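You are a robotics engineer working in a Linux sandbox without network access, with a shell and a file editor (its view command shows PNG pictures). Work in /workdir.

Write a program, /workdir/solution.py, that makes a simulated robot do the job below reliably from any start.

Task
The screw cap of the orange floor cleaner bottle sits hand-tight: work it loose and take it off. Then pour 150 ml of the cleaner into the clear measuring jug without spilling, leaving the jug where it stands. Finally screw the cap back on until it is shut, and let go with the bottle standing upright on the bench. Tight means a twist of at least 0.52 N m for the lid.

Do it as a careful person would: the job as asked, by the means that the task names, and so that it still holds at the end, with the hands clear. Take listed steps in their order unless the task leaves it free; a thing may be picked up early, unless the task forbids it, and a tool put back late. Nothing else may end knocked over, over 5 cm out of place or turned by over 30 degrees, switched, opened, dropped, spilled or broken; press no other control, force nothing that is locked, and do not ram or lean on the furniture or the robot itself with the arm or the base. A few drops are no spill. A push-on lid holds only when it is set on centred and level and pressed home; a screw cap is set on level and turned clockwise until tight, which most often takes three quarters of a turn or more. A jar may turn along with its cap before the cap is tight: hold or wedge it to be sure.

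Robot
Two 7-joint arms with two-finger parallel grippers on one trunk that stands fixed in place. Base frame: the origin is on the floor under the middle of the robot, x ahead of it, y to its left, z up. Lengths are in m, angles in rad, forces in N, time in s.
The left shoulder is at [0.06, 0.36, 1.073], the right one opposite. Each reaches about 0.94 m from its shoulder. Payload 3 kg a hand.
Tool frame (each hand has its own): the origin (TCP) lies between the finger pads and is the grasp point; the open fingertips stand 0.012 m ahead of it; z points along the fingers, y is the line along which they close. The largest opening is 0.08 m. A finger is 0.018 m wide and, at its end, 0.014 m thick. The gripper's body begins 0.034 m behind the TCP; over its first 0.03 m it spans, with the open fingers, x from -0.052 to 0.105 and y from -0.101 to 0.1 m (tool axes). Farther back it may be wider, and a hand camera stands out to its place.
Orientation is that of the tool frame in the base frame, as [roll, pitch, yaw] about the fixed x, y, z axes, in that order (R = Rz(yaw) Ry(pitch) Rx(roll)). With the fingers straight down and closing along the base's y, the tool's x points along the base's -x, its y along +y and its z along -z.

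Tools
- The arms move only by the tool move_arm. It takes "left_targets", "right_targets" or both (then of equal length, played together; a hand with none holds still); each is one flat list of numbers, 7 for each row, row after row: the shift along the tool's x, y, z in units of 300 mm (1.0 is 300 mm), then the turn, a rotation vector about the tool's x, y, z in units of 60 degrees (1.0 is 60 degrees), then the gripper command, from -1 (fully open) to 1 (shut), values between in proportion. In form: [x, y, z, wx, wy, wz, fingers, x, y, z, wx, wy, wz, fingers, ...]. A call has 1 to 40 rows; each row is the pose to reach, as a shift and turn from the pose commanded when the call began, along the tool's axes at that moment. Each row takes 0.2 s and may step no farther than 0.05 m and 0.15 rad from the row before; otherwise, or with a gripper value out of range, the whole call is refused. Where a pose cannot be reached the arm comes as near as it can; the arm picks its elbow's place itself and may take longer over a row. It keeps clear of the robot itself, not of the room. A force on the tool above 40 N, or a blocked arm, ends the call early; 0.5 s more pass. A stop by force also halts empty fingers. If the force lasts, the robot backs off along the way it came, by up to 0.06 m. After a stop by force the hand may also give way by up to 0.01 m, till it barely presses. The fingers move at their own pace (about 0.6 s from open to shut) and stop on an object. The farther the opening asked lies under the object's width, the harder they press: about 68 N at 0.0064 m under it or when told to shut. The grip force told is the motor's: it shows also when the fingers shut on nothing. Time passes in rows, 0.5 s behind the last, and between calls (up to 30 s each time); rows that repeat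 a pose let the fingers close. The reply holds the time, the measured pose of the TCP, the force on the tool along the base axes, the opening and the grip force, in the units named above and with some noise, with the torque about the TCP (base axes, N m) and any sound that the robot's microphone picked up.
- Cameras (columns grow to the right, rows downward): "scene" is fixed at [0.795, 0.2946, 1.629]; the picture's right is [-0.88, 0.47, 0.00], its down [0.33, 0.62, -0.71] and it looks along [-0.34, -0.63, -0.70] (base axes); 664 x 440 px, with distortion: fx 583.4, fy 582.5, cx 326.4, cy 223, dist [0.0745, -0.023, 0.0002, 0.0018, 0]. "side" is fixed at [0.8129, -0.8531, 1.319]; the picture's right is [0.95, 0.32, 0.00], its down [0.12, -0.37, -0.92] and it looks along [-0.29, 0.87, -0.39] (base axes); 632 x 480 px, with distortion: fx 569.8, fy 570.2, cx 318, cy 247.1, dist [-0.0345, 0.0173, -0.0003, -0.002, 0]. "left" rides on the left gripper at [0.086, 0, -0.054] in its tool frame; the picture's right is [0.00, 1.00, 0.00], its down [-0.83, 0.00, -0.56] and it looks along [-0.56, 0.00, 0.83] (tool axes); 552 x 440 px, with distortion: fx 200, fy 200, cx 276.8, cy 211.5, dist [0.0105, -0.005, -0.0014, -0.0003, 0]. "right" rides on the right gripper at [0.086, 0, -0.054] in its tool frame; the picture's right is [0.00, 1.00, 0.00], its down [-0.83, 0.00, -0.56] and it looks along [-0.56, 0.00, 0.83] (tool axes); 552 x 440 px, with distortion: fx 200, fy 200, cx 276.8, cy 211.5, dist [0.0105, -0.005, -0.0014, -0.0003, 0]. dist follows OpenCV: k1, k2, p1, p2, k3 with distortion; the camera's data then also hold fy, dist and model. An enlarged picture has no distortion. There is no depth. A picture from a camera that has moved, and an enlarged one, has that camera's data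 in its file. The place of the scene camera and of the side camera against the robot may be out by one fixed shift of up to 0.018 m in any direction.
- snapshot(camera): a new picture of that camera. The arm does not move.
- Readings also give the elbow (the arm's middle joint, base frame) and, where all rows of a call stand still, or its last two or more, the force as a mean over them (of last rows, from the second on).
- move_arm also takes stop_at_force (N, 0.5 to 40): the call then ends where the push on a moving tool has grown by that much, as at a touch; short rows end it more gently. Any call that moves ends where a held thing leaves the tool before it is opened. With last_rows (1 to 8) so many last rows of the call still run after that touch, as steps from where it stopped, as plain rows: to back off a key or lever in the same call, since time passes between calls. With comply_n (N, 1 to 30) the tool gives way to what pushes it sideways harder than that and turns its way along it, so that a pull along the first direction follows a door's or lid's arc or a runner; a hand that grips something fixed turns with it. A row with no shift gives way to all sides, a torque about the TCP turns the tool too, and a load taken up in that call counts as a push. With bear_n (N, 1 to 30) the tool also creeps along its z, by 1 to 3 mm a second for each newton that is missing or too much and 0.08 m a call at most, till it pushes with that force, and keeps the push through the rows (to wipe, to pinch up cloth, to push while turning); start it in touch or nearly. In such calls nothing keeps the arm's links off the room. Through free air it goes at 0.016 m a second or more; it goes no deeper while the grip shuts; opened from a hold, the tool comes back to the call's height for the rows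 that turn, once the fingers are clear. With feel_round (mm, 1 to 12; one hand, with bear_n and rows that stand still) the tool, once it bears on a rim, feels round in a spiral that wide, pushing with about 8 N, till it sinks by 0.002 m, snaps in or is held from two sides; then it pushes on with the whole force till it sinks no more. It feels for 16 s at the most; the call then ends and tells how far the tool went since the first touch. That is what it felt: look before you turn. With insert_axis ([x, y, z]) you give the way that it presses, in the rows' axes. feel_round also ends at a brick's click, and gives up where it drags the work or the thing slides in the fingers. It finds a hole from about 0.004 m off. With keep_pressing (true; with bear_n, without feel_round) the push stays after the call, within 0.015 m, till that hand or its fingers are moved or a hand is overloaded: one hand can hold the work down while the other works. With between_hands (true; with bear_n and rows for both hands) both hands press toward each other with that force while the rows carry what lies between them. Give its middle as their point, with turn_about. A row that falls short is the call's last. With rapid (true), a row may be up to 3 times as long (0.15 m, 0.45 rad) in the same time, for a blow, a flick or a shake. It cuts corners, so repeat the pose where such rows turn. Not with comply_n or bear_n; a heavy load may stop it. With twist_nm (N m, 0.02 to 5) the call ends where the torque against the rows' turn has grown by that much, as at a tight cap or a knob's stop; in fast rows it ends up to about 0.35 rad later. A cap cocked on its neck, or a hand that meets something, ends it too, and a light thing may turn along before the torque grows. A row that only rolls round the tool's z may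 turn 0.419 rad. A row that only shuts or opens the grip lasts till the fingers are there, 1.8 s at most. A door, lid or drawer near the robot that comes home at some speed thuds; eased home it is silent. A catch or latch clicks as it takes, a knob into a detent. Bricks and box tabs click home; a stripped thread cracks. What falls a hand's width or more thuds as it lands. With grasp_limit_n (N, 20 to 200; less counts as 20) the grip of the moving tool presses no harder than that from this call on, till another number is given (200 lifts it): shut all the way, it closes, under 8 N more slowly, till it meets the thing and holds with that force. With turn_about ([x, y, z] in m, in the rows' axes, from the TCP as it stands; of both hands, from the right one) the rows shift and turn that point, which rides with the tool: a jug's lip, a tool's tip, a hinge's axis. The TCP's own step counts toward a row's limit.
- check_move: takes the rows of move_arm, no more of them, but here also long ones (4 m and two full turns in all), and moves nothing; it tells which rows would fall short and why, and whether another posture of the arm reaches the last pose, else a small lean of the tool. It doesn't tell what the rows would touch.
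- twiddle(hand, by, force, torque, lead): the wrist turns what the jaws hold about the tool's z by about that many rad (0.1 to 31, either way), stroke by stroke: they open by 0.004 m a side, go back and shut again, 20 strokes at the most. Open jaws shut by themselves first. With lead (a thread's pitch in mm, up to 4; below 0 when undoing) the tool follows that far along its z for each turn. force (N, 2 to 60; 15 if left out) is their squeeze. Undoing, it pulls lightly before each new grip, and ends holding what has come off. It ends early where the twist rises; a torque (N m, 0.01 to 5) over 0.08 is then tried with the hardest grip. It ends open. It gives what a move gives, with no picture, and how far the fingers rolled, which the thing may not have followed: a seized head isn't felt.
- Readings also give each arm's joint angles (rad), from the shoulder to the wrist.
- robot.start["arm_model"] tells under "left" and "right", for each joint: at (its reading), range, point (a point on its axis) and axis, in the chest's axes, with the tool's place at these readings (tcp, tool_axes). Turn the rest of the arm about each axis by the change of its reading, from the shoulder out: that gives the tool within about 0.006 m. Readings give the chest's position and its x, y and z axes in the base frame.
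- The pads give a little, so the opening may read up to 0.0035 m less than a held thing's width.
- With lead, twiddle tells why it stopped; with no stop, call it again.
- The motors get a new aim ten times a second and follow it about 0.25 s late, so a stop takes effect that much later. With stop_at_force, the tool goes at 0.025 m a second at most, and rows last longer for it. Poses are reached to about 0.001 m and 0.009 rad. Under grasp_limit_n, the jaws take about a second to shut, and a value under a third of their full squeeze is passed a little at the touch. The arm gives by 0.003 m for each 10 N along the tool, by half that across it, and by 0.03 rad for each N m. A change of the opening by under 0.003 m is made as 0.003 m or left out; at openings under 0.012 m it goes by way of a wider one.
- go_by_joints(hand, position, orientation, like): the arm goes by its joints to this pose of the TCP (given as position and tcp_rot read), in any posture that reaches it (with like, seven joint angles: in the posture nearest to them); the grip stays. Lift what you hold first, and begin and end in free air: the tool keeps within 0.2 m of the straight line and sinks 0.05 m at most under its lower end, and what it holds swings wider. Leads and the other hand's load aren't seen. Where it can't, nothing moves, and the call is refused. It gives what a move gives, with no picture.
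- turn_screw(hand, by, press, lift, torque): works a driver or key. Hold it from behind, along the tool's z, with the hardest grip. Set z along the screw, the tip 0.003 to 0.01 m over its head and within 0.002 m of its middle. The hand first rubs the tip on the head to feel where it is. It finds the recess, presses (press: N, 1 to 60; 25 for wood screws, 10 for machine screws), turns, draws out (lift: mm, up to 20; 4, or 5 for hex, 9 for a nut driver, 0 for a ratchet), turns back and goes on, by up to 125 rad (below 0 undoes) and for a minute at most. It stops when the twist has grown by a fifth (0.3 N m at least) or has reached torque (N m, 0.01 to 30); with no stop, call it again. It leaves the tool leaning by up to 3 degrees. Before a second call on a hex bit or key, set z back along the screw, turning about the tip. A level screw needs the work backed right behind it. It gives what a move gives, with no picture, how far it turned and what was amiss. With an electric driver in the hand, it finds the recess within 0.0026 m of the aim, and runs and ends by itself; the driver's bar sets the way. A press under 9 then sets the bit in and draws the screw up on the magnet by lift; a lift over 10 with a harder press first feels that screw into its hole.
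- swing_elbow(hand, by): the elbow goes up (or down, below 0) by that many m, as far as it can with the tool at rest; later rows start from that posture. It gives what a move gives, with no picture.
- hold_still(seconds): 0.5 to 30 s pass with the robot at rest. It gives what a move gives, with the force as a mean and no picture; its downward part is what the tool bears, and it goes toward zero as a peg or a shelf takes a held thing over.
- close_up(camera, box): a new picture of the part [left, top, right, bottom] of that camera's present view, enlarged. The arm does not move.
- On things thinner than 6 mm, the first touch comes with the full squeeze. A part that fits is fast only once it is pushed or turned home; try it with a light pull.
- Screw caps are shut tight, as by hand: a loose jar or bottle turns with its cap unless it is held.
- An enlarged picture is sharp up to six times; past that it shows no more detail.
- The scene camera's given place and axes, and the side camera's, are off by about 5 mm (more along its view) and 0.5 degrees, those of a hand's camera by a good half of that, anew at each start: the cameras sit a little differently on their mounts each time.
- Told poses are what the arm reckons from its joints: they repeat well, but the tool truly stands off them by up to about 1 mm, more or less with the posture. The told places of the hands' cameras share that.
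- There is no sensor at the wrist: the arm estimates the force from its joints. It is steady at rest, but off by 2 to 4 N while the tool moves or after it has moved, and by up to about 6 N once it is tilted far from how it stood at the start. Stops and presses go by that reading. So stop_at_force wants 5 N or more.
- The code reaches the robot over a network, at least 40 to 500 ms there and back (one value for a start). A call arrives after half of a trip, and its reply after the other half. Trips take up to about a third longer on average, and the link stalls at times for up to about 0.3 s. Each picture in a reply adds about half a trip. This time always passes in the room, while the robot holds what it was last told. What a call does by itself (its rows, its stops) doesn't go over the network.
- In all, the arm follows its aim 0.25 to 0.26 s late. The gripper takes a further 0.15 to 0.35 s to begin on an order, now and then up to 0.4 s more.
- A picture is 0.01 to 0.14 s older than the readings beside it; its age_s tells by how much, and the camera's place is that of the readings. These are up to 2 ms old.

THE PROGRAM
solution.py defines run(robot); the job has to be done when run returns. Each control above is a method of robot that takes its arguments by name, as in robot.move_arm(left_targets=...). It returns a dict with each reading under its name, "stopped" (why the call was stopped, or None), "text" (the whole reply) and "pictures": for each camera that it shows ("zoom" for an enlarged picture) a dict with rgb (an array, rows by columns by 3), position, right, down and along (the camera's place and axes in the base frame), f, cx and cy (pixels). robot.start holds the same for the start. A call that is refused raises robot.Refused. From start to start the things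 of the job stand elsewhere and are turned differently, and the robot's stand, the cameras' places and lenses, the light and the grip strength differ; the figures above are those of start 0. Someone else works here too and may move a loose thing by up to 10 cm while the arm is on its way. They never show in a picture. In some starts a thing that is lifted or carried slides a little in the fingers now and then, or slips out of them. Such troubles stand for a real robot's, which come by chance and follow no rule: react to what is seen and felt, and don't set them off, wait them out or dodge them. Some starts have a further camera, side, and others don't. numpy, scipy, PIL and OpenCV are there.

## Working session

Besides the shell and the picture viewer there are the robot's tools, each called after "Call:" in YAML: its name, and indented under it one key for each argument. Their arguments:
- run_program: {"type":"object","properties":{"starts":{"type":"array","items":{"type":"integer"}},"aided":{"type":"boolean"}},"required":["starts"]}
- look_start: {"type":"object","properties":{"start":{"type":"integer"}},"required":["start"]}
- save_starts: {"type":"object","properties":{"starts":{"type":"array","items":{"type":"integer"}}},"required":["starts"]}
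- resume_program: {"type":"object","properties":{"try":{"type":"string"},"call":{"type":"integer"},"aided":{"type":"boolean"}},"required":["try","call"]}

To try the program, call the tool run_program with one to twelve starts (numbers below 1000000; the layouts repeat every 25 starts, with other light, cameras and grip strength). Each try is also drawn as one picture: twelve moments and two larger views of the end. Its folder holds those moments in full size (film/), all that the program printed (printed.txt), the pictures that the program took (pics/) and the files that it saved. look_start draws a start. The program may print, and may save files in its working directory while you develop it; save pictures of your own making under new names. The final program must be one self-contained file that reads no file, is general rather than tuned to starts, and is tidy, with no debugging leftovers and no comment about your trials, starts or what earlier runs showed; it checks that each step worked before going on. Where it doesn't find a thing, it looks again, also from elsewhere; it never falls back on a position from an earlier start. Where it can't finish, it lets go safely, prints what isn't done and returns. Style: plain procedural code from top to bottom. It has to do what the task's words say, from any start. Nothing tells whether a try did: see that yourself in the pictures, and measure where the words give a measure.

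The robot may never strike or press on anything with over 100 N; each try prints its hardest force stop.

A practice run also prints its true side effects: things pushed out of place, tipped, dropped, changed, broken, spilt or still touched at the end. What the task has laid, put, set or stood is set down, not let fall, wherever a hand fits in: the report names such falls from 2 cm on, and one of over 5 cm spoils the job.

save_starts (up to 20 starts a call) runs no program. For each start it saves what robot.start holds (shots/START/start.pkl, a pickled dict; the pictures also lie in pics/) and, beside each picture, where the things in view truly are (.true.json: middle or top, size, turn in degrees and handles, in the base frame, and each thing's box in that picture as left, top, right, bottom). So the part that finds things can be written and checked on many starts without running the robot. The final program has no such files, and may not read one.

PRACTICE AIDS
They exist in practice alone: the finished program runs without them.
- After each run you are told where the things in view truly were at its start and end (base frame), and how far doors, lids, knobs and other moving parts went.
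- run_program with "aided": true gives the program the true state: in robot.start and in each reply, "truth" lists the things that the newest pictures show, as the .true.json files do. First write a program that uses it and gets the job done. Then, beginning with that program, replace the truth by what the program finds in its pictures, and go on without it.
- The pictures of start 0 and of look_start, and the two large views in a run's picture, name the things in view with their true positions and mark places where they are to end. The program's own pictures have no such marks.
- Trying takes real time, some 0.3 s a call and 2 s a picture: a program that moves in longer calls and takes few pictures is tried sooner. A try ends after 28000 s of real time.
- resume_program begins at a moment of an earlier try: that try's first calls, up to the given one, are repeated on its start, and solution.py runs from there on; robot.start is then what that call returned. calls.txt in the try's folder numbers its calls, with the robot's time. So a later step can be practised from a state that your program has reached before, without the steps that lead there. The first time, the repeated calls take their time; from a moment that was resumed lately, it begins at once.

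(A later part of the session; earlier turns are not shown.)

```bash
cd /workdir && sed -n 1,330p src/e_job*
```

```text
# ---------------------------------------------------------------- finding the things

def bench_places(edge, step):
    return grid([edge + 0.18, 0.0], [0.17, 0.62], step)


def sight_jug(robot, hand, guess, least=0.4):
    """The jug's place from a close look around guess, or None."""
    view = look(robot, hand, above(guess, JUG_H / 2), 0.14)
    place, _ = spot_jug(view, grid(guess, 0.024, 0.003), 0.002)
    place, score = spot_jug(view, grid(place, 0.004, 0.001), 0.001)
    log("jug", place, score, off("jug", place))  #DEV
    return place if score > least else None


def find_jug(robot, hand, edge, viewpoints):
    for viewpoint in viewpoints:
        travel(robot, hand, *viewpoint)
        view = look(robot, hand)
        places = bench_places(edge, 0.005)
        for _ in range(3):
            guess, _ = spot_jug(view, places, 0.003)
            log("jug?", guess, _)  #DEV
            place = sight_jug(robot, hand, guess)
            if place is not None:
                return place
            places = places[np.linalg.norm(places - guess, axis=1) > 0.04]
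    raise Trouble("the jug is not to be seen")


def sight_bottle(robot, bottle, solid=SHUT_BOTTLE, reach=0.012):
    """The standing bottle's pose from a close look where it should be, or None."""
    view = look(robot, "left", above(bottle[0], 0.17), 0.14)
    pose, share = fit_standing(view, solid, [bottle], reach)
    log("bottle", pose[0], yaw_of(pose), share, off("bottle", pose))  #DEV
    return pose if share > 0.6 else None


def find_bottle(robot, edge):
    """Look for the standing bottle from where the left hand is, then from other places."""
    for y in (None, 0.22, 0.45, 0.02):
        if y is not None:
            rise(robot, "left", 0.36)
            travel(robot, "left", [0.58, y, 1.2], tool_axes(0.0, 1.4))
        guess, score = spot_bottle(look(robot, "left"), bench_places(edge, 0.006))
        log("bottle?", guess, score)  #DEV
        if score > 0.5:
            view = look(robot, "left", above(guess, 0.14), 0.2)
            pose, share = fit_standing(view, SHUT_BOTTLE, [upright(guess, k * np.pi / 4) for k in range(4)], 0.02)
            log("bottle", pose[0], yaw_of(pose), share, off("bottle", pose))  #DEV
            if share > 0.65:
                return pose
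    raise Trouble("the bottle is not to be seen standing on the bench")


def find_cap(robot, edge, station):
    """Look for the cap on the bench, from over where it should be and then from other places."""
    places = bench_places(edge, 0.004)
    for y, heading in ((0.25, -1.5), (0.4, -1.5), (0.15, -2.6), (0.0, 0.0), (0.0, 1.2)):
        rise(robot, "left", 0.31)
        move(robot, "left", above(station + [0.0, y, 0.0], 0.33), tool_axes(heading, DOWN))
        seen, score = spot_cap(look(robot, "left"), places[places[:, 1] > station[1] - 0.22])
        log("cap?", seen, score)  #DEV
        if score > 0.45:
            return seen
    raise Trouble("the cap is not to be seen on the bench")


def sight_cap(robot, guess):
    """From a close look: the cap's place on the bench and the way that its top faces; or None.

    The two ends of a cap on its side are not told apart.
    """
    view = look(robot, "left", above(guess, CAP_H / 2), 0.06)
    standing, share = fit_standing(view, CAP, [upright(guess)], 0.012)
    lying, other = fit_standing(view, LYING_CAP, [upright(guess, k * np.pi / 4) for k in range(4)], 0.012)
    log("cap", standing[0], share, off("cap", standing), "lying", lying[0], yaw_of(lying), other, _T.get("lid", {}).get("tilt"))  #DEV
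    if max(share, other) < 0.7:
        return None
    if other > share + 0.05:
        return lying[0], lying[1][:, 0]
    return standing[0], -UP if is_hollow(view, standing[0]) else UP


def sight_held_cap(robot):
    """The cap's pose between the downward fingers, toward whose tips it may have slid."""
    position, axes = AIM["left"]
    view = look(robot, "left", position - 0.01 * UP, 0.05)
    level = turn((heading_of(axes[:, 1]) - np.pi / 2) * UP)
    fits = [fit_pose([view], CAP, (position - depth * UP, level), [0.003, 0.0003, 0.004], [0.005, 0.15, 0], 0.008,
                     pivot=depth * UP) for depth in (CAP_GRIP_Z, CAP_GRIP_Z + 0.013)]
    cap, share, _ = max(fits, key=lambda fit: fit[1] + 0.1 * (fit is fits[0]))
    log("inhand", cap[0] - AIM["left"][0], lean_of(cap), share, off("cap", cap))  #DEV
    return cap if share > 0.4 else (position - CAP_GRIP_Z * UP, level)


def seat_of(bottle):
    return bottle[0] + CAP_SEAT_Z * bottle[1][:, 2]


def look_from_both_sides(robot, seat):
    views = []
    rise(robot, "left", 0.31)
    for heading in (1.2, -1.2):
        travel(robot, "left", above(seat, 0.31), tool_axes(heading, DOWN))
        views.append(look(robot, "left", above(seat, 0.195), 0.1))
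    return views


def fit_neck(views, bottle, solid):
    """The bottle's pose, exact at its neck, and the error of the camera's mount, which two sides give away."""
    pose, share, error = fit_pose(views, solid, bottle, [0.006, 0.006, 0.0003], [0.008, 0.008, 0.1], 0.008,
                                  pivot=CAP_SEAT_Z * UP, mount=1.0)
    log("neck", seat_of(pose), lean_of(pose), share, error, off("bottle", pose))  #DEV
    if share < 0.5:
        raise Trouble("the bottle's neck is not where it should be")
    return pose, error


def fit_cap_on_neck(views, seat):
    """The middle of the cap's lower rim, if the cap is on the neck or rests on its mouth; else None."""
    pose, share, _ = max((fit_pose(views, CAP, (seat + lift * UP, np.eye(3)), 0.005, 0.0, 0.007)
                          for lift in (0.001, 0.02)), key=lambda fit: fit[1])
    log("onneck", pose[0], share, off("cap", pose))  #DEV
    return pose[0] if share > 0.5 and pose[0][2] > seat[2] - 0.004 else None


def survey(robot):
    """Look the bench over; gives its front edge, the jug's place and the bottle's pose."""
    for hand in ("right", "left") if AIM["left"][0][1] > 0.2 else ("left", "right"):
        travel(robot, hand, [0.6, 0.22 if hand == "left" else -0.25, 1.2], tool_axes(0.0, 1.4))
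        learn_camera(robot, hand)
    edge = front_edge(look(robot, "right"))
    log("edge", edge)  #DEV
    jug = find_jug(robot, "right", edge, [([x, y, 1.2], tool_axes(0.0, 1.4))
                                          for x, y in ((0.6, -0.25), (0.68, -0.05), (0.68, -0.45))])
    return edge, jug, find_bottle(robot, edge)


# ---------------------------------------------------------------- the bottle

def turn_right_hand_level(robot):
    """Bring the right arm into the posture, fingers level and camera up, in which it can pour."""
    travel(robot, "right", [0.6, -0.25, 1.2], tool_axes(0.0, 1.4))
    angles = Rotation.from_matrix(tool_axes(-0.8, 0.07, np.pi)).as_euler("xyz")
    reply = read_pose(robot.go_by_joints(hand="right", position=[0.55, -0.35, 1.12], orientation=angles.tolist(),
                                         like=[1.0, 0.6, -0.8, 2.1, -1.6, 0.95, -0.5]), "right")
    if reply["stopped"]:
        raise Trouble(f"the right arm was stopped: {reply['stopped']}")


def station_for(edge, jug):
    """Where both hands reach the bottle, clear of the jug."""
    return above([edge + 0.085, np.clip(jug[1] + 0.3, 0.1, 0.23)])


def cap_grasp(bottle):
    """The left hand's pose on the shut cap; the farther off it is, the more the hand leans."""
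    out = bottle[0] - LEFT_SHOULDER
    pitch = np.interp(np.linalg.norm(out), [0.745, 0.746, 0.8, 0.85, 0.9, 0.93], np.radians([90, 80, 70, 57, 42, 33]))
    return above(bottle[0], CAP_SEAT_Z + CAP_H / 2 + 0.001), tool_axes(heading_of(out), pitch)


def draw_back(robot, hand, distance):
    position, axes = AIM[hand]
    travel(robot, hand, position - distance * axes[:, 2] + 0.3 * distance * np.hypot(*axes[:2, 2]) * UP, step=0.02)


def take_by_cap(robot, bottle):
    """Shut the left hand on the cap, looking on the way. Gives the bottle's pose, or None with the hand clear."""
    for distance in (0.09, 0.045):
        position, axes = cap_grasp(bottle)
        hover = position - distance * axes[:, 2] + 0.3 * distance * np.hypot(*axes[:2, 2]) * UP
        if distance > 0.05:
            rise(robot, "left", 0.34)
            travel(robot, "left", above(hover, max(0.34, hover[2] - BENCH_Z)), axes)
        travel(robot, "left", hover, axes)
        bottle = sight_bottle(robot, bottle)
        if bottle is None:
            return None
    position, _ = cap_grasp(bottle)
    if not move(robot, "left", position, step=0.008, stop_at_force=8)["stopped"]:
        seen = sight_bottle(robot, bottle)
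        if seen is not None and apart(seen[0], position) < 0.008 and holds_cap(robot):
            return seen
    set_fingers(robot, "left", OPEN)
    draw_back(robot, "left", 0.08)
    return None


def leave_bottle(robot, bottle):
    """Take the left hand off the standing bottle; a cap that follows a finger is rubbed off first. Gives its pose."""
    position, axes = AIM["left"]
    set_fingers(robot, "left", OPEN)
    for _ in range(5):
        seen = sight_bottle(robot, bottle, reach=0.02)
        if seen is not None and (abs((seen[0] - position) @ axes[:, 1]) < 0.018 or apart(seen[0], position) > 0.035):
            break
        log("ODD rub")  #DEV
        feel_down(robot, "left", AIM["left"][0][2] - position[2] + 0.008, 25)
        move(robot, "left", position + 0.01 * UP, step=0.005)
    draw_back(robot, "left", 0.08)
    return seen or bottle


def carry_by_cap(robot, bottle, station):
    """Carry the bottle just over the bench to the station, turn it as far as the wrist allows, and let go.

    The way goes in short legs, and ends early where the hand no longer bears the bottle's weight.
    """
    turnable = np.pi if AIM["left"][1][2, 2] < -0.99 else 0.4
    yaw = yaw_of(bottle)
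    corners = [upright(bottle[0], yaw, 0.013), upright([bottle[0][0], max(bottle[0][1], station[1])], yaw, 0.013),
               upright(station, yaw, 0.013), upright(station, yaw - np.clip(yaw, -turnable, turnable), 0.013)]
    grip = chain(inverse(bottle), AIM["left"])
    unladen = robot.hold_still(seconds=0.5)["left_contact_force"][2]
    for goal in [pose for start, end in zip([bottle] + corners, corners) for pose in line(start, end, 0.04, 0.9)]:
        reply = move(robot, "left", *chain(goal, grip), step=0.015)
        if reply["stopped"] or reply["left_contact_force"][2] > unladen - 1:
            log("ODD drag")  #DEV
            break
    if not reply["stopped"]:
        feel_down(robot, "left", 0.018, 6)
    bottle = chain(AIM["left"], inverse(grip))
    return leave_bottle(robot, upright(bottle[0], yaw_of(bottle)))


def body_grasp(bottle, short=0.0):
    return chain(bottle, (BODY_GRIP - [short, 0.0, 0.0], tool_axes(0.0, 0.0, np.pi)))


def still_there(robot, bottle):
    seen = sight_bottle(robot, bottle)
    return seen is not None and apart(seen[0], bottle[0]) < 0.006


def take_by_body(robot, bottle):
    """Shut the right hand on the bottle's flat sides, the left watching. Tells whether it holds it."""
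    position, axes = body_grasp(bottle, short=0.006)
    back = -ahead(yaw_of(bottle))
    travel(robot, "right", position + 0.17 * back + 0.15 * UP, axes)
    travel(robot, "right", position + 0.08 * back)
    if (still_there(robot, bottle) and not move(robot, "right", position, step=0.01, stop_at_force=8)["stopped"]
            and still_there(robot, bottle) and holds_body(robot, HARD_N)):
        GRIP["right"] = chain(inverse(bottle), AIM["right"])
        return True
    set_fingers(robot, "right", OPEN)
    travel(robot, "right", position + 0.09 * back, step=0.02)
    travel(robot, "right", position + 0.17 * back + 0.15 * UP)
    return False


def secure_bottle(robot, edge, jug, bottle):
    """Stand the bottle at the station and take it in the right hand; gives its pose."""
    station = station_for(edge, jug)
    for _ in range(10):
        if apart(bottle[0], station) < 0.02 and abs(yaw_of(bottle)) < 0.15:
            rise(robot, "left", 0.31)
            travel(robot, "left", above(bottle[0], 0.31), tool_axes(1.2, DOWN))
            bottle = sight_bottle(robot, bottle)
            if bottle is not None and take_by_body(robot, bottle):
                return bottle
            bottle = None
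        else:
            bottle = take_by_cap(robot, bottle)
            if bottle is not None:
                bottle = sight_bottle(robot, carry_by_cap(robot, bottle, station))
        if bottle is None:
            bottle = find_bottle(robot, edge)
    raise Trouble("the bottle could not be brought into the right hand")


def held_bottle():
    return chain(AIM["right"], inverse(GRIP["right"]))


def carry_bottle(robot, bottle):
    travel(robot, "right", *chain(bottle, GRIP["right"]), step=0.025)


def sight_grip(robot):
    """Look how the open bottle lies in the right hand; gives how far it has slid or swung there, as a length."""
    bottle = held_bottle()
    position, axes = AIM["left"]
    for higher in (0.0, 0.04, 0.08):
        if higher:
            move(robot, "left", position + higher * (UP - 0.7 * axes[:, 2]))
        view = without_hand(look(robot, "left", bottle[0] + 0.11 * bottle[1][:, 2], 0.19), "right")
        pose, share = fit_held_bottle(view, bottle, GRIP["right"][0])
        log("grip", chain(inverse(pose), AIM["right"])[0], turn_between(bottle[1], pose[1]), share, off("held", pose))  #DEV
        if share > 0.4:
            break
    else:
        raise Trouble("the bottle is not to be seen in the right hand")
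    if higher:
        travel(robot, "left", position, axes)
    GRIP["right"] = chain(inverse(pose), AIM["right"])
    swung = turn_between(tool_axes(0.0, 0.0, np.pi), GRIP["right"][1])
    return float(np.linalg.norm(np.r_[(GRIP["right"][0] - BODY_GRIP) * [1, 0, 1 / 3], 0.03 * swung]))


def stand_by(robot, station):
    """The left hand to where it sees the bottle's flat side at the station."""
    rise(robot, "left", 0.34)
    travel(robot, "left", above(station + [0.02, 0.22, 0.0], 0.36), tool_axes(-1.5, 1.0))


def grip_anew(robot, force):
    """Let the bottle settle on the bench and take it again, deep in the hand; gives its pose."""
    bottle = upright(held_bottle()[0], yaw_of(held_bottle()))
    set_fingers(robot, "right", OPEN)
    for short in (0.006, 0.0):
        robot.hold_still(seconds=0.5)
        bottle = sight_bottle(robot, bottle, OPEN_BOTTLE) or sight_bottle(robot, bottle, OPEN_BOTTLE, reach=0.04)
        if bottle is None:
            raise Trouble("the bottle does not stand between the right hand's fingers")
        travel(robot, "right", *body_grasp(bottle, short), step=0.008, swing=0.05)
    if not holds_body(robot, force):
        raise Trouble("the right hand finds no bottle")
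    GRIP["right"] = chain(inverse(bottle), AIM["right"])
    return bottle


def stand_bottle(robot, station):
    """Set the open bottle down upright at the station, looking how it lies in the hand on the way."""
    stand_by(robot, station)
    if apart(held_bottle()[0], station) > 0.05:
        carry_bottle(robot, upright(station, 0.0, CARRY_Z))
    touched = False
    for _ in range(8):
```

```bash
cd /workdir && sed -n 330,764p src/e_job*; cat src/z_dev.py
```

```text
    for _ in range(8):
        if not holds_body(robot):
            return
        sight_grip(robot)
        height = held_bottle()[0][2] - BENCH_Z
        if touched and height < 0.006:
            return
        move(robot, "right", *chain(upright(station, 0.0, max(height, 0.005)), GRIP["right"]), step=0.01)
        touched = feel_down(robot, "right", height + 0.015 if height < 0.09 else height - 0.06, 8)
    raise Trouble("the bottle does not meet the bench")


def lift_bottle(robot, station):
    """Take the standing bottle anew and lift it higher than the jug; where it slides, stand it down and begin again."""
    stand_by(robot, station)
    for allowed in np.linspace(0.0045, 0.012, 7):
        grip_anew(robot, GENTLE_N)
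        for height in (0.03, 0.11, CARRY_Z):
            move(robot, "right", above(AIM["right"][0], BODY_GRIP[2] + height), step=0.02)
            if not holds_body(robot) or sight_grip(robot) > allowed:
                log("ODD regrip", height)  #DEV
                break
        else:
            return
        stand_bottle(robot, station)
    raise Trouble("the bottle keeps sliding in the right hand")


# ---------------------------------------------------------------- the cap

def twiddle(robot, **how):
    """Turn the cap stroke by stroke; tells why that ended."""
    return read_pose(robot.twiddle(hand="left", force=30, **how), "left")["stopped"] or ""


def unwind(robot):
    """Roll the left wrist, fingers down, back to the middle of its range."""
    roll = robot.hold_still(seconds=0.5)["left_joint angles"][6]
    position, axes = AIM["left"]
    shares = np.linspace(0, 1, int(abs(roll) / 0.13) + 2)[1:]
    play(robot, "left", [(position, axes @ turn(share * roll * UP)) for share in shares])


def reach_round_cap(robot, rim):
    """Lower the open left hand round the cap on the bottle; tells whether it got there."""
    travel(robot, "left", rim + 0.055 * UP, tool_axes(-0.6, DOWN))
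    return not move(robot, "left", rim + CAP_GRIP_Z * UP, step=0.008, stop_at_force=8)["stopped"]


def leave_cap(robot):
    """Open the left hand, no wider than needed, and take it up. Turns and dips free a cap that clings to a finger."""
    position = AIM["left"][0]
    set_fingers(robot, "left", AJAR)
    for force in (10, 18, 26, 32) if position[2] > BENCH_Z + 0.2 else ():
        move(robot, "left", AIM["left"][0], AIM["left"][1] @ turn(0.3 * UP), swing=0.06, twist_nm=0.5)
        if not move(robot, "left", position + 0.025 * UP, step=0.004, stop_at_force=force)["stopped"]:
            break
        log("ODD dip")  #DEV
        move(robot, "left", position - 0.011 * UP, step=0.004, stop_at_force=force + 6)
    rise(robot, "left", 0.31, step=0.01)
    set_fingers(robot, "left", OPEN)
    unwind(robot)


def study_cap(robot, bottle):
    """Calibrate the left camera on the shut cap, from far and near; gives the bottle's pose and the cap's rim."""
    views = look_from_both_sides(robot, seat_of(bottle))
    bottle, _ = fit_neck(views, bottle, SHUT_BOTTLE)
    reach_round_cap(robot, seat_of(bottle))
    near = look(robot, "left", above(bottle[0], 0.22), 0.06)
    bottle, CAMERA["left"]["error"] = fit_neck(views + [near], bottle, SHUT_BOTTLE)
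    rim = fit_cap_on_neck([remounted(view, CAMERA["left"]["error"]) for view in views], seat_of(bottle))
    if rim is None:
        raise Trouble("the cap is not to be seen on the bottle")
    return bottle, rim


def unscrew(robot, rim):
    """Work the cap loose and lift it off the neck; tells whether the hand still has it."""
    for _ in range(4):
        if reach_round_cap(robot, rim) and holds_cap(robot, HARD_N):
            move(robot, "left", AIM["left"][0], AIM["left"][1] @ turn(-0.7 * UP), swing=0.08)
            if ("come off" in twiddle(robot, by=-14, lead=-3) and holds_cap(robot)
                    and carry_cap(robot, above(rim, OVER_NECK_Z), step=0.006)):
                unwind(robot)
                return True
        leave_cap(robot)
        rim = fit_cap_on_neck(look_from_both_sides(robot, rim), above(rim, CAP_SEAT_Z))
        if rim is None:
            return False
    raise Trouble("the cap does not come off")


def carry_cap(robot, position, axes=None, step=0.03):
    """Tells whether the cap arrived in the hand; if not, the hand is left open."""
    if not move(robot, "left", position, axes, step)["stopped"] and holds_cap(robot):
        return True
    set_fingers(robot, "left", OPEN)
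    return False


def wipe_finger(robot, heading):
    """Rub off on the bench a cap that clings to an open finger."""
    move(robot, "left", above(AIM["left"][0], 0.03), tool_axes(heading, DOWN - 0.3))
    feel_down(robot, "left", 0.018, 5)
    move(robot, "left", AIM["left"][0] - 0.02 * ahead(heading), step=0.005)


def lay_cap(robot, spot, heading, pitch):
    """Set the cap down on the bench, and feel whether it has left the fingers."""
    axes = tool_axes(heading, pitch)
    if carry_cap(robot, above(spot, AIM["left"][0][2] - BENCH_Z), axes) and carry_cap(robot, above(spot, 0.042)):
        for attempt in range(4):
            feel_down(robot, "left", AIM["left"][0][2] - BENCH_Z - 0.012, 5)
            set_fingers(robot, "left", OPEN)
            if attempt:
                log("ODD wipe")  #DEV
                wipe_finger(robot, heading)
            move(robot, "left", AIM["left"][0] + 0.04 * UP, axes, step=0.01)
            if not holds_cap(robot):
                break
        set_fingers(robot, "left", OPEN)
    rise(robot, "left", 0.12)
    move(robot, "left", AIM["left"][0], tool_axes(heading, DOWN))


def cap_handling(edge, place, top):
    """The left hand's heading and pitch for taking the cap as it lies, and for laying it down again.

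    The hand leans out for a cap that is far off. It tips one that is not upright over by a quarter turn.
    """
    standing = top[2] > 0.5
    if min(0.76 - apart(place, LEFT_SHOULDER), edge + 0.19 - place[0]) < (0.0 if standing else 0.04):
        return (heading_of(place - LEFT_SHOULDER) - np.pi, DOWN + 0.75), (-2.7, DOWN + 0.75)
    if standing:
        return OVER_CAP, OVER_CAP
    return ((heading_of(top) + 0.9) % np.pi - 0.9 - np.pi, DOWN - 0.37), (-2.7, DOWN + 1.05)


def hover_over_cap(robot, edge, place, heading, pitch):
    """Bring the open left hand down toward the cap; gives what a close look shows from there."""
    rise(robot, "left", 0.31)
    for way in (OVER_CAP[0], heading):
        move(robot, "left", above([edge + 0.085, place[1]], 0.31), tool_axes(way, DOWN))
    axes = tool_axes(heading, pitch)
    travel(robot, "left", above(place, CAP_GRIP_Z) - 0.075 * axes[:, 2], axes)
    return sight_cap(robot, place)


def pick_cap(robot, edge, place, heading, pitch):
    """Take the cap up from the bench; tells whether the hand has it."""
    height = CAP_GRIP_Z if pitch == DOWN else 0.018
    seen = hover_over_cap(robot, edge, place, heading, pitch)
    if seen is not None:
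        travel(robot, "left", above(seen[0], height) - 0.04 * AIM["left"][1][:, 2])
        seen = sight_cap(robot, seen[0])
    if seen is None:
        return False
    for attempt in range(3):
        if attempt:  # it has slid toward the fingertips
            log("ODD deeper")  #DEV
            feel_down(robot, "left", 0.09, 5)
            set_fingers(robot, "left", OPEN)
        move(robot, "left", above(seen[0], height), step=0.006, stop_at_force=8)
        holds_cap(robot)
        if not carry_cap(robot, above(seen[0], 0.1), step=0.015):
            return False
        if pitch != DOWN or sight_held_cap(robot)[0][2] > AIM["left"][0][2] - CAP_GRIP_Z - 0.006:
            break
    return True


def ready_cap(robot, edge, station):
    """See to it that the cap stands upright, within reach and clear of the station; gives its place."""
    for _ in range(12):
        place = find_cap(robot, edge, station)
        seen = hover_over_cap(robot, edge, place, *cap_handling(edge, place, UP)[0])
        if seen is None:
            continue
        place = seen[0]
        take, lay = cap_handling(edge, *seen)
        if take == OVER_CAP and place[1] > station[1] + 0.16:
            return place
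        log("ODD tidy", seen[0], seen[1])  #DEV
        if pick_cap(robot, edge, place, *take):
            lay_cap(robot, station + CAP_SPOT * [lay == OVER_CAP, 1, 1], *lay)
    raise Trouble("the cap cannot be stood upright on the bench")


def set_cap_on(robot, seat):
    """Bring the cap over the neck and slide it on, centred and level, however it lies in the fingers."""
    for _ in range(3):
        if not carry_cap(robot, above(seat, OVER_NECK_Z), tool_axes(-0.6, DOWN), step=0.01):
            return
        cap = sight_held_cap(robot)
        on_neck = chain(upright(seat, yaw_of(cap), CAP_SEAT_Z), chain(inverse(cap), AIM["left"]))
        if not carry_cap(robot, on_neck[0] + 0.028 * UP, on_neck[1], step=0.005):
            return
        feel_down(robot, "left", 0.03, 6)
        if AIM["left"][0][2] > on_neck[0][2] + 0.008:
            log("ONRIM")  #DEV
            play(robot, "left", [AIM["left"]] * 2, bear_n=8, feel_round=4)
        if AIM["left"][0][2] < on_neck[0][2] + 0.008:
            return


def fetch_cap(robot, edge, jug):
    """With the bottle in the air by the jug: make the cap ready, stand the bottle down and take the cap up.

    Gives the bottle's pose.
    """
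    station = station_for(edge, jug)
    place = ready_cap(robot, edge, station)
    stand_bottle(robot, station)
    bottle = grip_anew(robot, HARD_N)
    bottle, _ = fit_neck(look_from_both_sides(robot, seat_of(bottle)), bottle, OPEN_BOTTLE)
    if pick_cap(robot, edge, place, *OVER_CAP) and carry_cap(robot, above(bottle[0] + BESIDE_NECK, OVER_NECK_Z)):
        set_cap_on(robot, seat_of(bottle))
    return bottle


def close_bottle(robot, edge, jug, shut_height):
    """Screw the cap on till it is tight and as low as when it was shut; gives the bottle's pose."""
    bottle = fetch_cap(robot, edge, jug)
    tight = False
    for _ in range(16):
        leave_cap(robot)
        if tight:
            set_fingers(robot, "right", OPEN)  # lets the bottle settle
            holds_body(robot, HARD_N)
        rim = fit_cap_on_neck(look_from_both_sides(robot, seat_of(bottle)), seat_of(bottle))
        if rim is None:
            tight = False
            lift_bottle(robot, station_for(edge, jug))
            carry_bottle(robot, tipped(jug, 0))
            bottle = fetch_cap(robot, edge, jug)
        elif tight:
            bottle, tight = upright(rim, yaw_of(bottle)), False
            if rim[2] < shut_height + 0.0015:
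                return bottle
            log("ODD high")  #DEV
            if unscrew(robot, rim):
                set_cap_on(robot, seat_of(bottle))
        elif reach_round_cap(robot, rim):
            if rim[2] < shut_height + 0.008:
                tight = "rose" in twiddle(robot, by=16, lead=3, torque=TIGHT_NM)
            elif holds_cap(robot):
                set_cap_on(robot, seat_of(bottle))
    raise Trouble("the cap does not go back on tight")


# ---------------------------------------------------------------- pouring

def tipped(jug, degrees):
    """The bottle's pose when it is tipped that far to its left, with its lip over the jug."""
    heading = heading_of(jug - RIGHT_SHOULDER) - np.radians(50)
    axes = turn(-np.radians(degrees) * ahead(heading)) @ turn(heading * UP)
    short = np.interp(degrees, [0, 40, 55, 75, 90], [0.08, 0.06, 0.03, 0.02, 0.016])
    height = np.interp(degrees, [0, 40, 55, 75, 85, 95], [CARRY_Z + LIP[2], 0.345, 0.275, 0.195, 0.18, 0.172])
    return above(jug, height) - short * ahead(heading + np.pi / 2) - axes @ LIP, axes


def tip_through(robot, jug, angles):
    poses = [chain(tipped(jug, angle), GRIP["right"]) for angle in angles]
    reply = play(robot, "right", line(AIM["right"], poses[0], 0.02, 0.08) + poses[1:])
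    if reply["stopped"]:
        raise Trouble(f"the right hand was stopped over the jug: {reply['stopped']}")


def tip(robot, jug, degrees, pace=2.5):
    """Tip the bottle on or back to that angle, by pace degrees a row."""
    now = np.degrees(lean_of(held_bottle()))
    tip_through(robot, jug, np.linspace(now, degrees, int(abs(degrees - now) / pace) + 2)[1:])


def watch_pose(edge, jug, high):
    """The left hand's pose, within its reach, from which it sees the jug from above its rim or from its side."""
    x = np.clip(jug[0], edge + 0.09, edge + 0.14)
    eye = above([x, max(jug[1] + 0.25, LEFT_SHOULDER[1] - np.sqrt(0.82 ** 2 - (x - LEFT_SHOULDER[0]) ** 2))])
    if high:
        return above(eye, 0.36), tool_axes(heading_of(jug - eye), 0.9)
    return above(eye, 0.1 + 0.4 * apart(jug, eye)), tool_axes(heading_of(jug - eye), 0.55)


def come_to_jug(robot, edge, jug):
    """Both hands to the jug, wherever it stands by now, with the bottle well held; gives the jug's place."""
    for _ in range(8):
        carry_bottle(robot, tipped(jug, 0))
        rise(robot, "left", 0.34)
        travel(robot, "left", *watch_pose(edge, jug, True))
        seen = sight_jug(robot, "left", jug)
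        if seen is None or apart(seen, jug) > 0.015:
            position, axes = AIM["left"]
            shifts = ([0.0, 0.05, 0.0], [-0.1, 0.1, 0.0], [0.0, 0.2, 0.0])
            jug = find_jug(robot, "left", edge, [(position + shift, axes) for shift in shifts])
            stand_by(robot, station_for(edge, jug))
        elif sight_grip(robot) > 0.01:
            log("ODD slid")  #DEV
            stand_bottle(robot, station_for(edge, jug))
            lift_bottle(robot, station_for(edge, jug))
        else:
            travel(robot, "left", *watch_pose(edge, jug, False))
            return jug
    raise Trouble("the bottle cannot be brought over the jug")


def jug_picture(robot, jug):
    robot.hold_still(seconds=0.5)
    return look(robot, "left", above(jug, 0.02), 0.06)


def tip_till_it_runs(robot, jug):
    """Tip the bottle, watching it and the jug, till the first of the cleaner shows.

    Gives that angle and a picture of the empty jug; or None, where the jug or the bottle has shifted.
    """
    empty = None
    for degrees in np.r_[35, 55, 62, 68:84:3, 84.5:110:1.5]:
        seen = sight_jug(robot, "left", jug, least=0.32)  # from the side its rim hardly shows
        if seen is None or apart(seen, jug) > 0.025 or (degrees > 35 and sight_grip(robot) > 0.015):
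            return None
        tip(robot, jug, degrees, pace=2.5 if degrees < 60 else 1.0)
        if degrees < 60:
            empty = jug_picture(robot, jug)
        elif read_jug(jug_picture(robot, jug), empty, jug) > 0.5:
            return degrees, empty
    raise Trouble("nothing comes out of the bottle")


def dose(robot, jug, degrees, empty):
    """Keep a thin stream running till the dose is near, then top it up in short dips; gives the ml."""
    poured = flow = 0.0
    while poured + 1.5 * flow < DOSE_ML - 12 and degrees < 120:
        if flow < 5:
            degrees += 0.5
            tip(robot, jug, degrees)
        before, poured = poured, read_jug(jug_picture(robot, jug), empty, jug)
        flow = max(poured - before, 0)
        log("pour", degrees, poured)  #DEV
    tip(robot, jug, degrees - 4)
    for _ in range(20):
        robot.hold_still(seconds=2)
        before, poured = poured, read_jug(jug_picture(robot, jug), empty, jug)
        log("back", poured, degrees)  #DEV
        if poured > DOSE_ML - 3:
            break
        degrees += 0.3 * (poured < before + 3) + (poured - before) / 50
        tip_through(robot, jug, degrees - np.r_[2.5, 1, np.zeros(int(np.clip((DOSE_ML - poured) / 2, 3, 8))), 2, 4])
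    return poured


def pour(robot, edge, jug):
    """Pour the dose and right the bottle again; gives the jug's place and the ml."""
    for _ in range(6):
        jug = come_to_jug(robot, edge, jug)
        try:
            running = tip_till_it_runs(robot, jug)
            if running is not None:
                return jug, dose(robot, jug, *running)
        finally:
            tip(robot, jug, 0)
            look(robot, "left", above(jug, 0.06), 0.1)  #DEV
    raise Trouble("the jug and the bottle do not stay in place")


# ---------------------------------------------------------------- the job

def clear_left_hand(robot, station):
    if FINGERS["left"] == SHUT and holds_cap(robot):
        feel_down(robot, "left", AIM["left"][0][2] - BENCH_Z - 0.013, 6)
    set_fingers(robot, "left", OPEN)
    rise(robot, "left", 0.4)
    if FINGERS["right"] == SHUT:
        stand_by(robot, station)


def clear_right_hand(robot, station):
    if FINGERS["right"] == SHUT and holds_body(robot) and held_bottle()[0][2] > BENCH_Z + 0.004:
        if held_bottle()[0][2] > BENCH_Z + 0.1:
            carry_bottle(robot, upright(station, 0.0, CARRY_Z))
        feel_down(robot, "right", AIM["right"][0][2] - BENCH_Z - 0.09, 8)
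    set_fingers(robot, "right", OPEN)
    if AIM["right"][0][2] < BENCH_Z + 0.2:
        draw_back(robot, "right", 0.1)


def let_go(robot, station):
    """Set down whatever the hands hold and take them away."""
    for clear_hand in (clear_left_hand, clear_right_hand):
        try:
            clear_hand(robot, station)
        except (Trouble, robot.Refused) as trouble:
            print(f"A hand could not be cleared: {trouble}.")


def run(robot):
    for hand in ("left", "right"):
        read_pose(robot.start, hand)
        FINGERS[hand] = OPEN
    undone = ["take the cap off", f"pour {DOSE_ML:.0f} ml", "screw the cap back on"]
    edge = jug = None
    try:
        edge, jug, bottle = survey(robot)
        turn_right_hand_level(robot)
        bottle = secure_bottle(robot, edge, jug, bottle)

        bottle, rim = study_cap(robot, bottle)
        if (unscrew(robot, rim) and carry_cap(robot, above(rim + BESIDE_NECK, OVER_NECK_Z), tool_axes(*OVER_CAP))
                and carry_cap(robot, above(rim + CAP_SPOT, 0.1))):
            lay_cap(robot, rim + CAP_SPOT, *OVER_CAP)
        undone.remove("take the cap off")

        lift_bottle(robot, bottle[0])
        try:
            jug, poured = pour(robot, edge, jug)
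            print(f"The jug holds {poured:.0f} ml.")
            log("POURED", poured)  #DEV
            if abs(poured - DOSE_ML) < 15:
                undone.remove(f"pour {DOSE_ML:.0f} ml")
        except (Trouble, robot.Refused) as trouble:
            print(f"Pouring failed: {trouble}.")
            log("TROUBLE", trouble)  #DEV

        bottle = close_bottle(robot, edge, jug, rim[2])
        undone.remove("screw the cap back on")
        set_fingers(robot, "right", OPEN)
        draw_back(robot, "right", 0.12)
        if sight_bottle(robot, bottle) is None:
            undone.append("leave the bottle standing")
        rise(robot, "left", 0.42)
    except (Trouble, robot.Refused) as trouble:
        print(f"Stopped: {trouble}.")
        log("TROUBLE", trouble)  #DEV
        let_go(robot, None if jug is None else station_for(edge, jug))
    print("Not done: " + ", ".join(undone) + "." if undone else "Done.")



import builtins, pickle, sys
_T = {}
_N = [0]
def log(*a):
    if len(a) == 2 and isinstance(a[1], dict) and a[0] in ("left", "right"):
        h, r = a
        for t in r.get("truth", []): _T[t["name"]] = t
        s = "%s t=%.0f p=%s F=%s Tz=%.2f w=%.4f q=%s %s" % (h[0].upper(), r["t"], np.round(AIM[h][0], 4).tolist(), r[h + "_contact_force"], r[h + "_wrist_torque"][2], r[h + "_width"], np.round(r[h + "_joint angles"], 1).tolist(), (r.get("stopped") or "")[:110])
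        extra = {k: v for k, v in r.items() if k in ("heard", "fingers rolled", "strokes")}
        if extra: s += " EXTRA " + str(extra)
    else:
        s = "# %d " % _N[0] + " ".join(str(np.round(x, 4).tolist()) if isinstance(x, (np.ndarray, float, np.floating)) else str(x) for x in a)
    with open("log.txt", "a") as f: builtins.print(s, file=f)
def note(reply, hand):
    fresh = []
    for t in reply.get("truth", []):
        _T[t["name"]] = t; fresh.append(t["name"])
    _N[0] += 1
    keep = {k: v for k, v in _T.items() if k in ("lid", "floor cleaner bottle", "measuring jug")}
    pic = dict(next(iter(reply["pictures"].values())))
    pic["png"] = cv2.imencode(".png", pic.pop("rgb"))[1]
    tag = sys._getframe(2).f_code.co_name
    pickle.dump({"pic": pic, "truth": keep, "fresh": fresh, "aim": dict(AIM), "hand": hand, "camera": CAMERA[hand], "caller": sys._getframe(3).f_code.co_name}, open("p%03d_%s.pkl" % (_N[0], tag), "wb"))
def off(kind, x):
    t = _T.get({"jug": "measuring jug", "cap": "lid", "heldcap": "lid"}.get(kind, "floor cleaner bottle"))
    if t is None: return ""
    c = np.array(t["centre"]); mm = lambda v: np.round(v * 1000, 1).tolist()
    if kind == "jug": return "OFF %s" % mm((x - c + 0.0165 * ahead(np.radians(t["yaw"])))[:2])
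    mid = x[0] + x[1][:, 2] * (0.012 if "cap" in kind else 0.124)
    return "OFF %s yaw %.0f tilt %.1f/%s" % (mm(mid - c), (np.degrees(yaw_of(x)) - t["yaw"] + 90) % 180 - 90, np.degrees(lean_of(x)), t["tilt"])
```

```bash
cd /workdir && ls runs/055_start53723 runs/055_start53723/film; ls runs/055_start53723/pics | tail -30; cat runs/055_start53723/printed.txt; tail -75 runs/055_start53723/calls.txt | cut -c1-260
```

```text
runs/055_start53723:
calls.txt
film
film.png
pics
printed.txt
solution.py

runs/055_start53723/film:
00_0s.png
01_19s.png
02_38s.png
03_63s.png
04_86s.png
05_104s.png
06_150s.png
07_176s.png
08_211s.png
09_261s.png
10_307s.png
11_345s.png
234_zoom.json
234_zoom.png
236_zoom.json
236_zoom.png
239_zoom.json
239_zoom.png
242_zoom.json
242_zoom.png
244_zoom.json
244_zoom.png
246_zoom.json
246_zoom.png
249_zoom.json
249_zoom.png
251_zoom.json
251_zoom.png
254_zoom.json
254_zoom.png
259_zoom.json
259_zoom.png
263_zoom.json
263_zoom.png
267_zoom.json
267_zoom.png
272_zoom.json
272_zoom.png
277_zoom.json
277_zoom.png
281_zoom.json
281_zoom.png
The jug holds 149 ml.
Stopped: the right hand lost what it held.
Not done: screw the cap back on.
182 254.6 s close_up
183 254.9 s close_up
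184 255.2 s close_up
185 256.4 s move_arm
186 257.5 s hold_still
187 257.7 s close_up
188 258.7 s move_arm
189 259.8 s hold_still
190 260.0 s close_up
191 261.3 s hold_still
192 261.4 s close_up
193 262.4 s move_arm
194 263.6 s hold_still
195 263.8 s close_up
196 264.7 s move_arm
197 265.9 s hold_still
198 266.1 s close_up
199 267.4 s hold_still
200 267.6 s close_up
201 268.6 s move_arm
202 269.7 s hold_still
203 269.9 s close_up
204 271.2 s hold_still
205 271.4 s close_up
206 272.6 s hold_still
207 272.8 s close_up
208 273.8 s move_arm
209 275.0 s hold_still
210 275.2 s close_up
211 276.4 s hold_still
212 276.6 s close_up
213 277.9 s hold_still
214 278.1 s close_up
215 279.4 s hold_still
216 279.6 s close_up
217 280.6 s move_arm
218 281.8 s hold_still
219 281.9 s close_up
220 283.2 s hold_still
221 283.4 s close_up
222 284.4 s move_arm
223 285.5 s hold_still
224 285.7 s close_up
225 286.9 s move_arm
226 289.6 s hold_still
227 290.8 s hold_still
228 290.9 s close_up
229 294.1 s move_arm
230 296.8 s hold_still
231 297.9 s hold_still
232 298.1 s close_up
233 300.7 s move_arm
234 303.4 s hold_still
235 304.6 s hold_still
236 304.7 s close_up
237 306.9 s move_arm
238 309.6 s hold_still
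239 310.7 s hold_still
240 310.9 s close_up
241 319.6 s move_arm
242 321.2 s move_arm
243 325.9 s move_arm
244 326.1 s close_up
245 327.7 s move_arm
246 328.5 s move_arm
247 331.0 s move_arm
248 331.2 s close_up
249 334.0 s move_arm
250 336.1 s move_arm
251 339.2 s move_arm
252 340.1 s move_arm
253 341.2 s move_arm
254 342.2 s move_arm
255 343.2 s move_arm
256 344.9 s move_arm
```

```bash
cd /workdir && cat mont.py; ls runs/055_start53723/pics | grep png | sed -n '20,200p' | tr '\n' ' '; cat mk.py; cat src/c_see.py | sed -n 1,190p
```

```text
import sys,cv2,numpy as np
def mont(files,out,cols=3,w=552,h=440):
    ims=[]
    for f in files:
        im=cv2.imread(f) if isinstance(f,str) else f
        if im is None: im=np.zeros((h,w,3),np.uint8)
        s=min(w/im.shape[1],h/im.shape[0]); im=cv2.resize(im,None,fx=s,fy=s,interpolation=cv2.INTER_AREA if s<1 else cv2.INTER_CUBIC)
        c=np.zeros((h,w,3),np.uint8); c[:min(h,im.shape[0]),:min(w,im.shape[1])]=im[:h,:w]
        if isinstance(f,str): cv2.putText(c,f[-28:],(3,12),0,0.4,(0,255,255),1)
        ims.append(c)
    while len(ims)%cols: ims.append(np.zeros((h,w,3),np.uint8))
    cv2.imwrite(out,np.vstack([np.hstack(ims[i:i+cols]) for i in range(0,len(ims),cols)]))
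if __name__=='__main__':
    mont(sys.argv[3:],sys.argv[1],int(sys.argv[2]))
062_zoom.png 064_zoom.png 067_zoom.png 071_zoom.png 073_zoom.png 077_zoom.png 080_zoom.png 084_zoom.png 121_zoom.png 124_zoom.png 130_zoom.png 133_zoom.png 136_zoom.png 140_zoom.png 141_zoom.png 143_zoom.png 147_zoom.png 148_zoom.png 149_zoom.png 152_zoom.png 153_zoom.png 154_zoom.png 157_zoom.png 158_zoom.png 159_zoom.png 163_zoom.png 164_zoom.png 165_zoom.png 168_zoom.png 169_zoom.png 170_zoom.png 173_zoom.png 174_zoom.png 175_zoom.png 178_zoom.png 180_zoom.png 181_zoom.png 184_zoom.png 185_zoom.png 186_zoom.png 189_zoom.png 190_zoom.png 191_zoom.png 194_zoom.png 195_zoom.png 196_zoom.png 200_zoom.png 201_zoom.png 202_zoom.png 205_zoom.png 206_zoom.png 207_zoom.png 210_zoom.png 211_zoom.png 212_zoom.png 215_zoom.png 218_zoom.png 221_zoom.png 224_zoom.png 227_zoom.png 229_zoom.png 232_zoom.png 234_zoom.png 236_zoom.png 239_zoom.png 242_zoom.png 244_zoom.png 246_zoom.png 249_zoom.png 251_zoom.png 254_zoom.png 259_zoom.png 263_zoom.png 267_zoom.png 272_zoom.png 277_zoom.png 281_zoom.png # usage: mk.py run picN bodyfile : dev build + state of that run embedded + test run
import sys,glob,data,subprocess,numpy as np,re
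run,n,body=sys.argv[1],int(sys.argv[2]),sys.argv[3]
subprocess.run(['./build.sh'])
d=data.load(glob.glob(f'runs/{run}/p{n:03d}_*.pkl')[0])
cam={k:(np.asarray(v).tolist()) for k,v in d['camera'].items()}
s=open('t_head.py').read()+f'''
def setup(robot, left=OPEN):
    begin(robot, left)
    CAMERA["left"] = {{k: np.array(v) for k, v in {cam!r}.items()}}
    CAMERA["left"]["white"] = CAMERA["left"]["white"].astype(np.float32)
    GRIP["right"] = (np.array([-0.023, 0, 0.1]), tool_axes(0, 0.07, np.pi))

'''+open(body).read()
open('solution.py','a').write(s)
# ---------------------------------------------------------------- pictures

def project(view, points):
    ray = np.asarray(points, float) - view["position"]
    depth = np.maximum(ray @ view["axes"][:, 2], 0.01)
    return view["centre"] + view["f"] * (ray @ view["axes"][:, :2]) / depth[..., None]


def remounted(view, error):
    """The view from a camera that sits off its told place by a shift and a turn, in its own axes."""
    return dict(view, position=view["position"] + view["axes"] @ error[:3], axes=view["axes"] @ turn(error[3:]))


def as_view(picture):
    return dict(position=np.array(picture["position"]), f=picture["f"], centre=np.array([picture["cx"], picture["cy"]]),
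                axes=np.array([picture["right"], picture["down"], picture["along"]]).T)


def learn_camera(robot, hand):
    """Note the camera's lens and mount, and its colour cast on the grey bench under it."""
    picture = robot.snapshot(camera=hand)["pictures"][hand]
    view = as_view(picture)
    size = np.array(picture["rgb"].shape[1::-1])
    bench = np.clip(project(view, grid([0.73, view["position"][1]], [0.07, 0.22], 0.01)), 0, size - 1).astype(int)
    position, axes = chain(inverse(AIM[hand]), (view["position"], view["axes"]))
    CAMERA[hand] = dict(view, position=position, axes=axes, size=size, error=np.zeros(6),
                        white=np.median(picture["rgb"][bench[:, 1], bench[:, 0]], axis=0).astype(np.float32))


def look(robot, hand, point=None, radius=None):
    """A picture of the hand's camera: all of its view, or enlarged to radius around point."""
    camera = CAMERA[hand]
    middle = half = camera["size"] / 2
    if point is not None:
        local = AIM[hand][1].T @ (point - AIM[hand][0])
        depth = max((local - camera["position"]) @ camera["axes"][:, 2], 0.05)
        half = half * np.clip(camera["f"] * radius / depth / half[1], 1 / 6, 1)
        middle = np.clip(project(camera, local), half, camera["size"] - half)
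    reply = robot.close_up(camera=hand, box=np.round(np.r_[middle - half, middle + half]).astype(int).tolist())
    picture = reply["pictures"]["zoom"]
    note(reply, hand)  #DEV
    colour = cv2.GaussianBlur(picture["rgb"].astype(np.float32), (0, 0), 1) / camera["white"]
    return remounted(dict(as_view(picture), colour=colour), camera["error"])


def grid(middle, span, step):
    """Places on the bench up to span from middle."""
    xs, ys = (np.arange(-s, s + step / 2, step) for s in np.broadcast_to(span, 2))
    return np.stack(np.meshgrid(middle[0] + xs, middle[1] + ys, [BENCH_Z]), -1).reshape(-1, 3)


def sample(image, pixels, outside=0.0):
    """The image's values between its pixels."""
    flat = pixels.reshape(-1, 2).T[::-1]
    return map_coordinates(image, flat, order=1, cval=outside).reshape(pixels.shape[:-1])


def without_hand(view, hand):
    """The view with the palm and the camera of that hand blanked out."""
    blank = np.zeros(view["colour"].shape[:2], np.uint8)
    corners = np.array(list(np.ndindex(2, 2, 2))) * 2 - 1
    for middle, half in (([0.0, 0.0, -0.07], [0.03, 0.103, 0.036]), ([0.075, 0.0, -0.06], [0.032, 0.018, 0.022])):
        pixels = project(view, (middle + corners * half) @ AIM[hand][1].T + AIM[hand][0])
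        cv2.fillConvexPoly(blank, cv2.convexHull(pixels.astype(np.int32)), 1)
    return dict(view, colour=np.where(blank[..., None], np.nan, view["colour"]))


def orangeness(view):
    """Near 0.7 on the bottle and its cap, under 0.4 on cardboard and floor, 0 on what is grey or pink."""
    red, green, blue = np.moveaxis(view["colour"], -1, 0) + 0.02
    return np.clip(np.log(red / green) - 2 * np.maximum(np.log(blue / green), 0), 0, 0.7)


# ---------------------------------------------------------------- outlines

def rings(profile):
    """A solid as a stack of rings."""
    angle = np.linspace(0, 2 * np.pi, 48, endpoint=False)
    z, a, b, power = np.asarray(profile, float).T[..., None]
    size = (np.abs(np.cos(angle)) ** power + np.abs(np.sin(angle)) ** power) ** (-1 / power)
    return np.stack([a * size * np.cos(angle), b * size * np.sin(angle), z + 0 * size], -1)


OPEN_BOTTLE = rings(BODY_PROFILE + NECK_PROFILE)
CAP = rings(CAP_PROFILE)
LYING_CAP = (CAP - CAP_H / 2 * UP) @ turn([0.0, DOWN, 0.0]).T + 0.0192 * UP
SHUT_BOTTLE = np.concatenate([rings(BODY_PROFILE), CAP[:1] * 0.87 + CAP_SEAT_Z * UP, CAP + CAP_SEAT_Z * UP])


def outline(view, solid):
    """Marks on the solid's outline in the view, each between two of its points, with outward normals."""
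    height, width = view["colour"].shape[:2]
    flat = project(view, solid.reshape(-1, 3))
    count = solid.shape[1]
    cover = np.zeros((height, width), np.uint8)
    sides = []
    for first in range(0, len(flat) - count, count):
        hull = first + cv2.convexHull(flat[first:first + 2 * count].astype(np.float32), returnPoints=False)[:, 0]
        cv2.fillConvexPoly(cover, np.round(flat[hull] * 16).astype(np.int32), 1, shift=4)
        sides.append(np.c_[hull, np.roll(hull, -1)])
    sides = np.concatenate(sides)
    along = flat[sides[:, 1]] - flat[sides[:, 0]]
    length = np.linalg.norm(along, axis=1) + 1e-9
    marks = np.minimum(np.ceil(length / 5), 80).astype(int)
    side = np.repeat(np.arange(len(sides)), marks)
    share = np.concatenate([(np.arange(n) + 0.5) / n for n in marks])[:, None]
    normal = (along[side] / length[side, None]) @ [[0, -1], [1, 0]]
    pixel = flat[sides[side, 0]] + share * along[side]
    free = sample(cover.astype(np.float32), pixel + 2 * normal, outside=1.0) < 0.5
    return sides[side[free]], share[free], normal[free], np.minimum(length / marks, 5)[side[free]]


def marks_on(solid, sides, share):
    points = solid.reshape(-1, 3)
    return (1 - share) * points[sides[:, 0]] + share * points[sides[:, 1]]


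def steepest_drop(image, pixel, normal, reach):
    """How far along each normal the image drops most steeply, and by how much."""
    steps = np.arange(-np.ceil(reach) - 3, np.ceil(reach) + 4)
    profile = sample(image, pixel[:, None] + steps[:, None] * normal[:, None], outside=np.nan)
    drop = np.nan_to_num(profile[:, :-4] - profile[:, 4:])
    best = 1 + np.argmax(drop[:, 1:-1] * (1 - 0.3 * (steps[3:-3] / steps[-3]) ** 2), axis=1)
    before, peak, after = (drop[np.arange(len(best)), best + k] for k in (-1, 0, 1))
    fine = np.clip(0.5 * (after - before) / np.maximum(2 * peak - before - after, 1e-6), -1, 1)
    return steps[2:-2][best] + fine, peak


def fit_outline(views, images, scene, guess, spread, reach, least_drop=0.12):
    """Fit values so that a solid's outline lies where the images drop.

    scene(values, view) gives the view as corrected and the solid. spread is how far each value may
    plausibly lie from its guess, reach how far off the outline may be at first (m).
    Gives the values and the share of the outline that was confirmed.
    """
    guess, spread = np.array(guess, float), np.maximum(spread, 1e-7)
    values = guess.copy()
    for reach in np.geomspace(reach, 0.0015, 7):
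        found = []
        for view, image in zip(views, images):
            seen, solid = scene(values, view)
            sides, share, normal, length = outline(seen, solid)
            points = marks_on(solid, sides, share)
            pixel = project(seen, points)
            size = np.linalg.norm(points - seen["position"], axis=1) / seen["f"]
            offset, drop = steepest_drop(image, pixel, normal, max(reach / np.median(np.r_[size, 0.001]), 2.5))
            length = length * np.isfinite(sample(image, pixel + 3 * normal) + sample(image, pixel - 3 * normal))
            found.append((view, sides, share, normal, pixel + offset[:, None] * normal, size, length, drop))
        size, length, drop = (np.concatenate([part[k] for part in found]) for k in (5, 6, 7))
        if ((drop > least_drop) & (length > 0)).sum() < 10:
            return guess, 0.0

        def misfit(trial):
            gaps = []
            for view, sides, share, normal, target, *_ in found:
                seen, solid = scene(trial, view)
                gaps.append(((project(seen, marks_on(solid, sides, share)) - target) * normal).sum(1))
            return np.concatenate(gaps) * size

        slope = np.stack([misfit(values + 0.01 * step) for step in np.diag(spread)], 1)
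        slope = (slope - misfit(values)[:, None]) / 0.01
        slack = np.maximum(reach / 3, size)
        for _ in range(5):
            gap = misfit(values)
            weight = (drop > least_drop) * length / 20 / (slack ** 2 + gap ** 2)
            values += spread * np.linalg.solve(slope.T @ (weight[:, None] * slope) + np.eye(len(values)),
                                               (guess - values) / spread - slope.T @ (weight * gap))
    confirmed = (drop > least_drop) & (np.abs(misfit(values)) < 2 * slack)
    return values, float(length[confirmed].sum() / length.sum())


def fit_pose(views, solid, pose, shift, swing, reach, pivot=(0.0, 0.0, 0.0), mount=0.0):
    """Fit the pose of an orange solid, which may be off by shift and by swing about pivot, in its own axes.

    mount lets the camera's place be fitted too. Gives the pose, the share of the outline that was
    confirmed, and the camera's error.
    """
    def posed(values):
        spin = turn(values[3:6])
        return chain(pose, (values[:3] + pivot - spin @ pivot, spin))

    def scene(values, view):
        position, axes = posed(values)
        return remounted(view, values[6:]), solid @ axes.T + position

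    spread = np.r_[np.broadcast_to(shift, 3), np.broadcast_to(swing, 3), mount * np.repeat([0.003, 0.004], 3)]
    values, share = fit_outline(views, [orangeness(view) for view in views], scene, np.zeros(12), spread, reach)
    return posed(values), share, values[6:]
```

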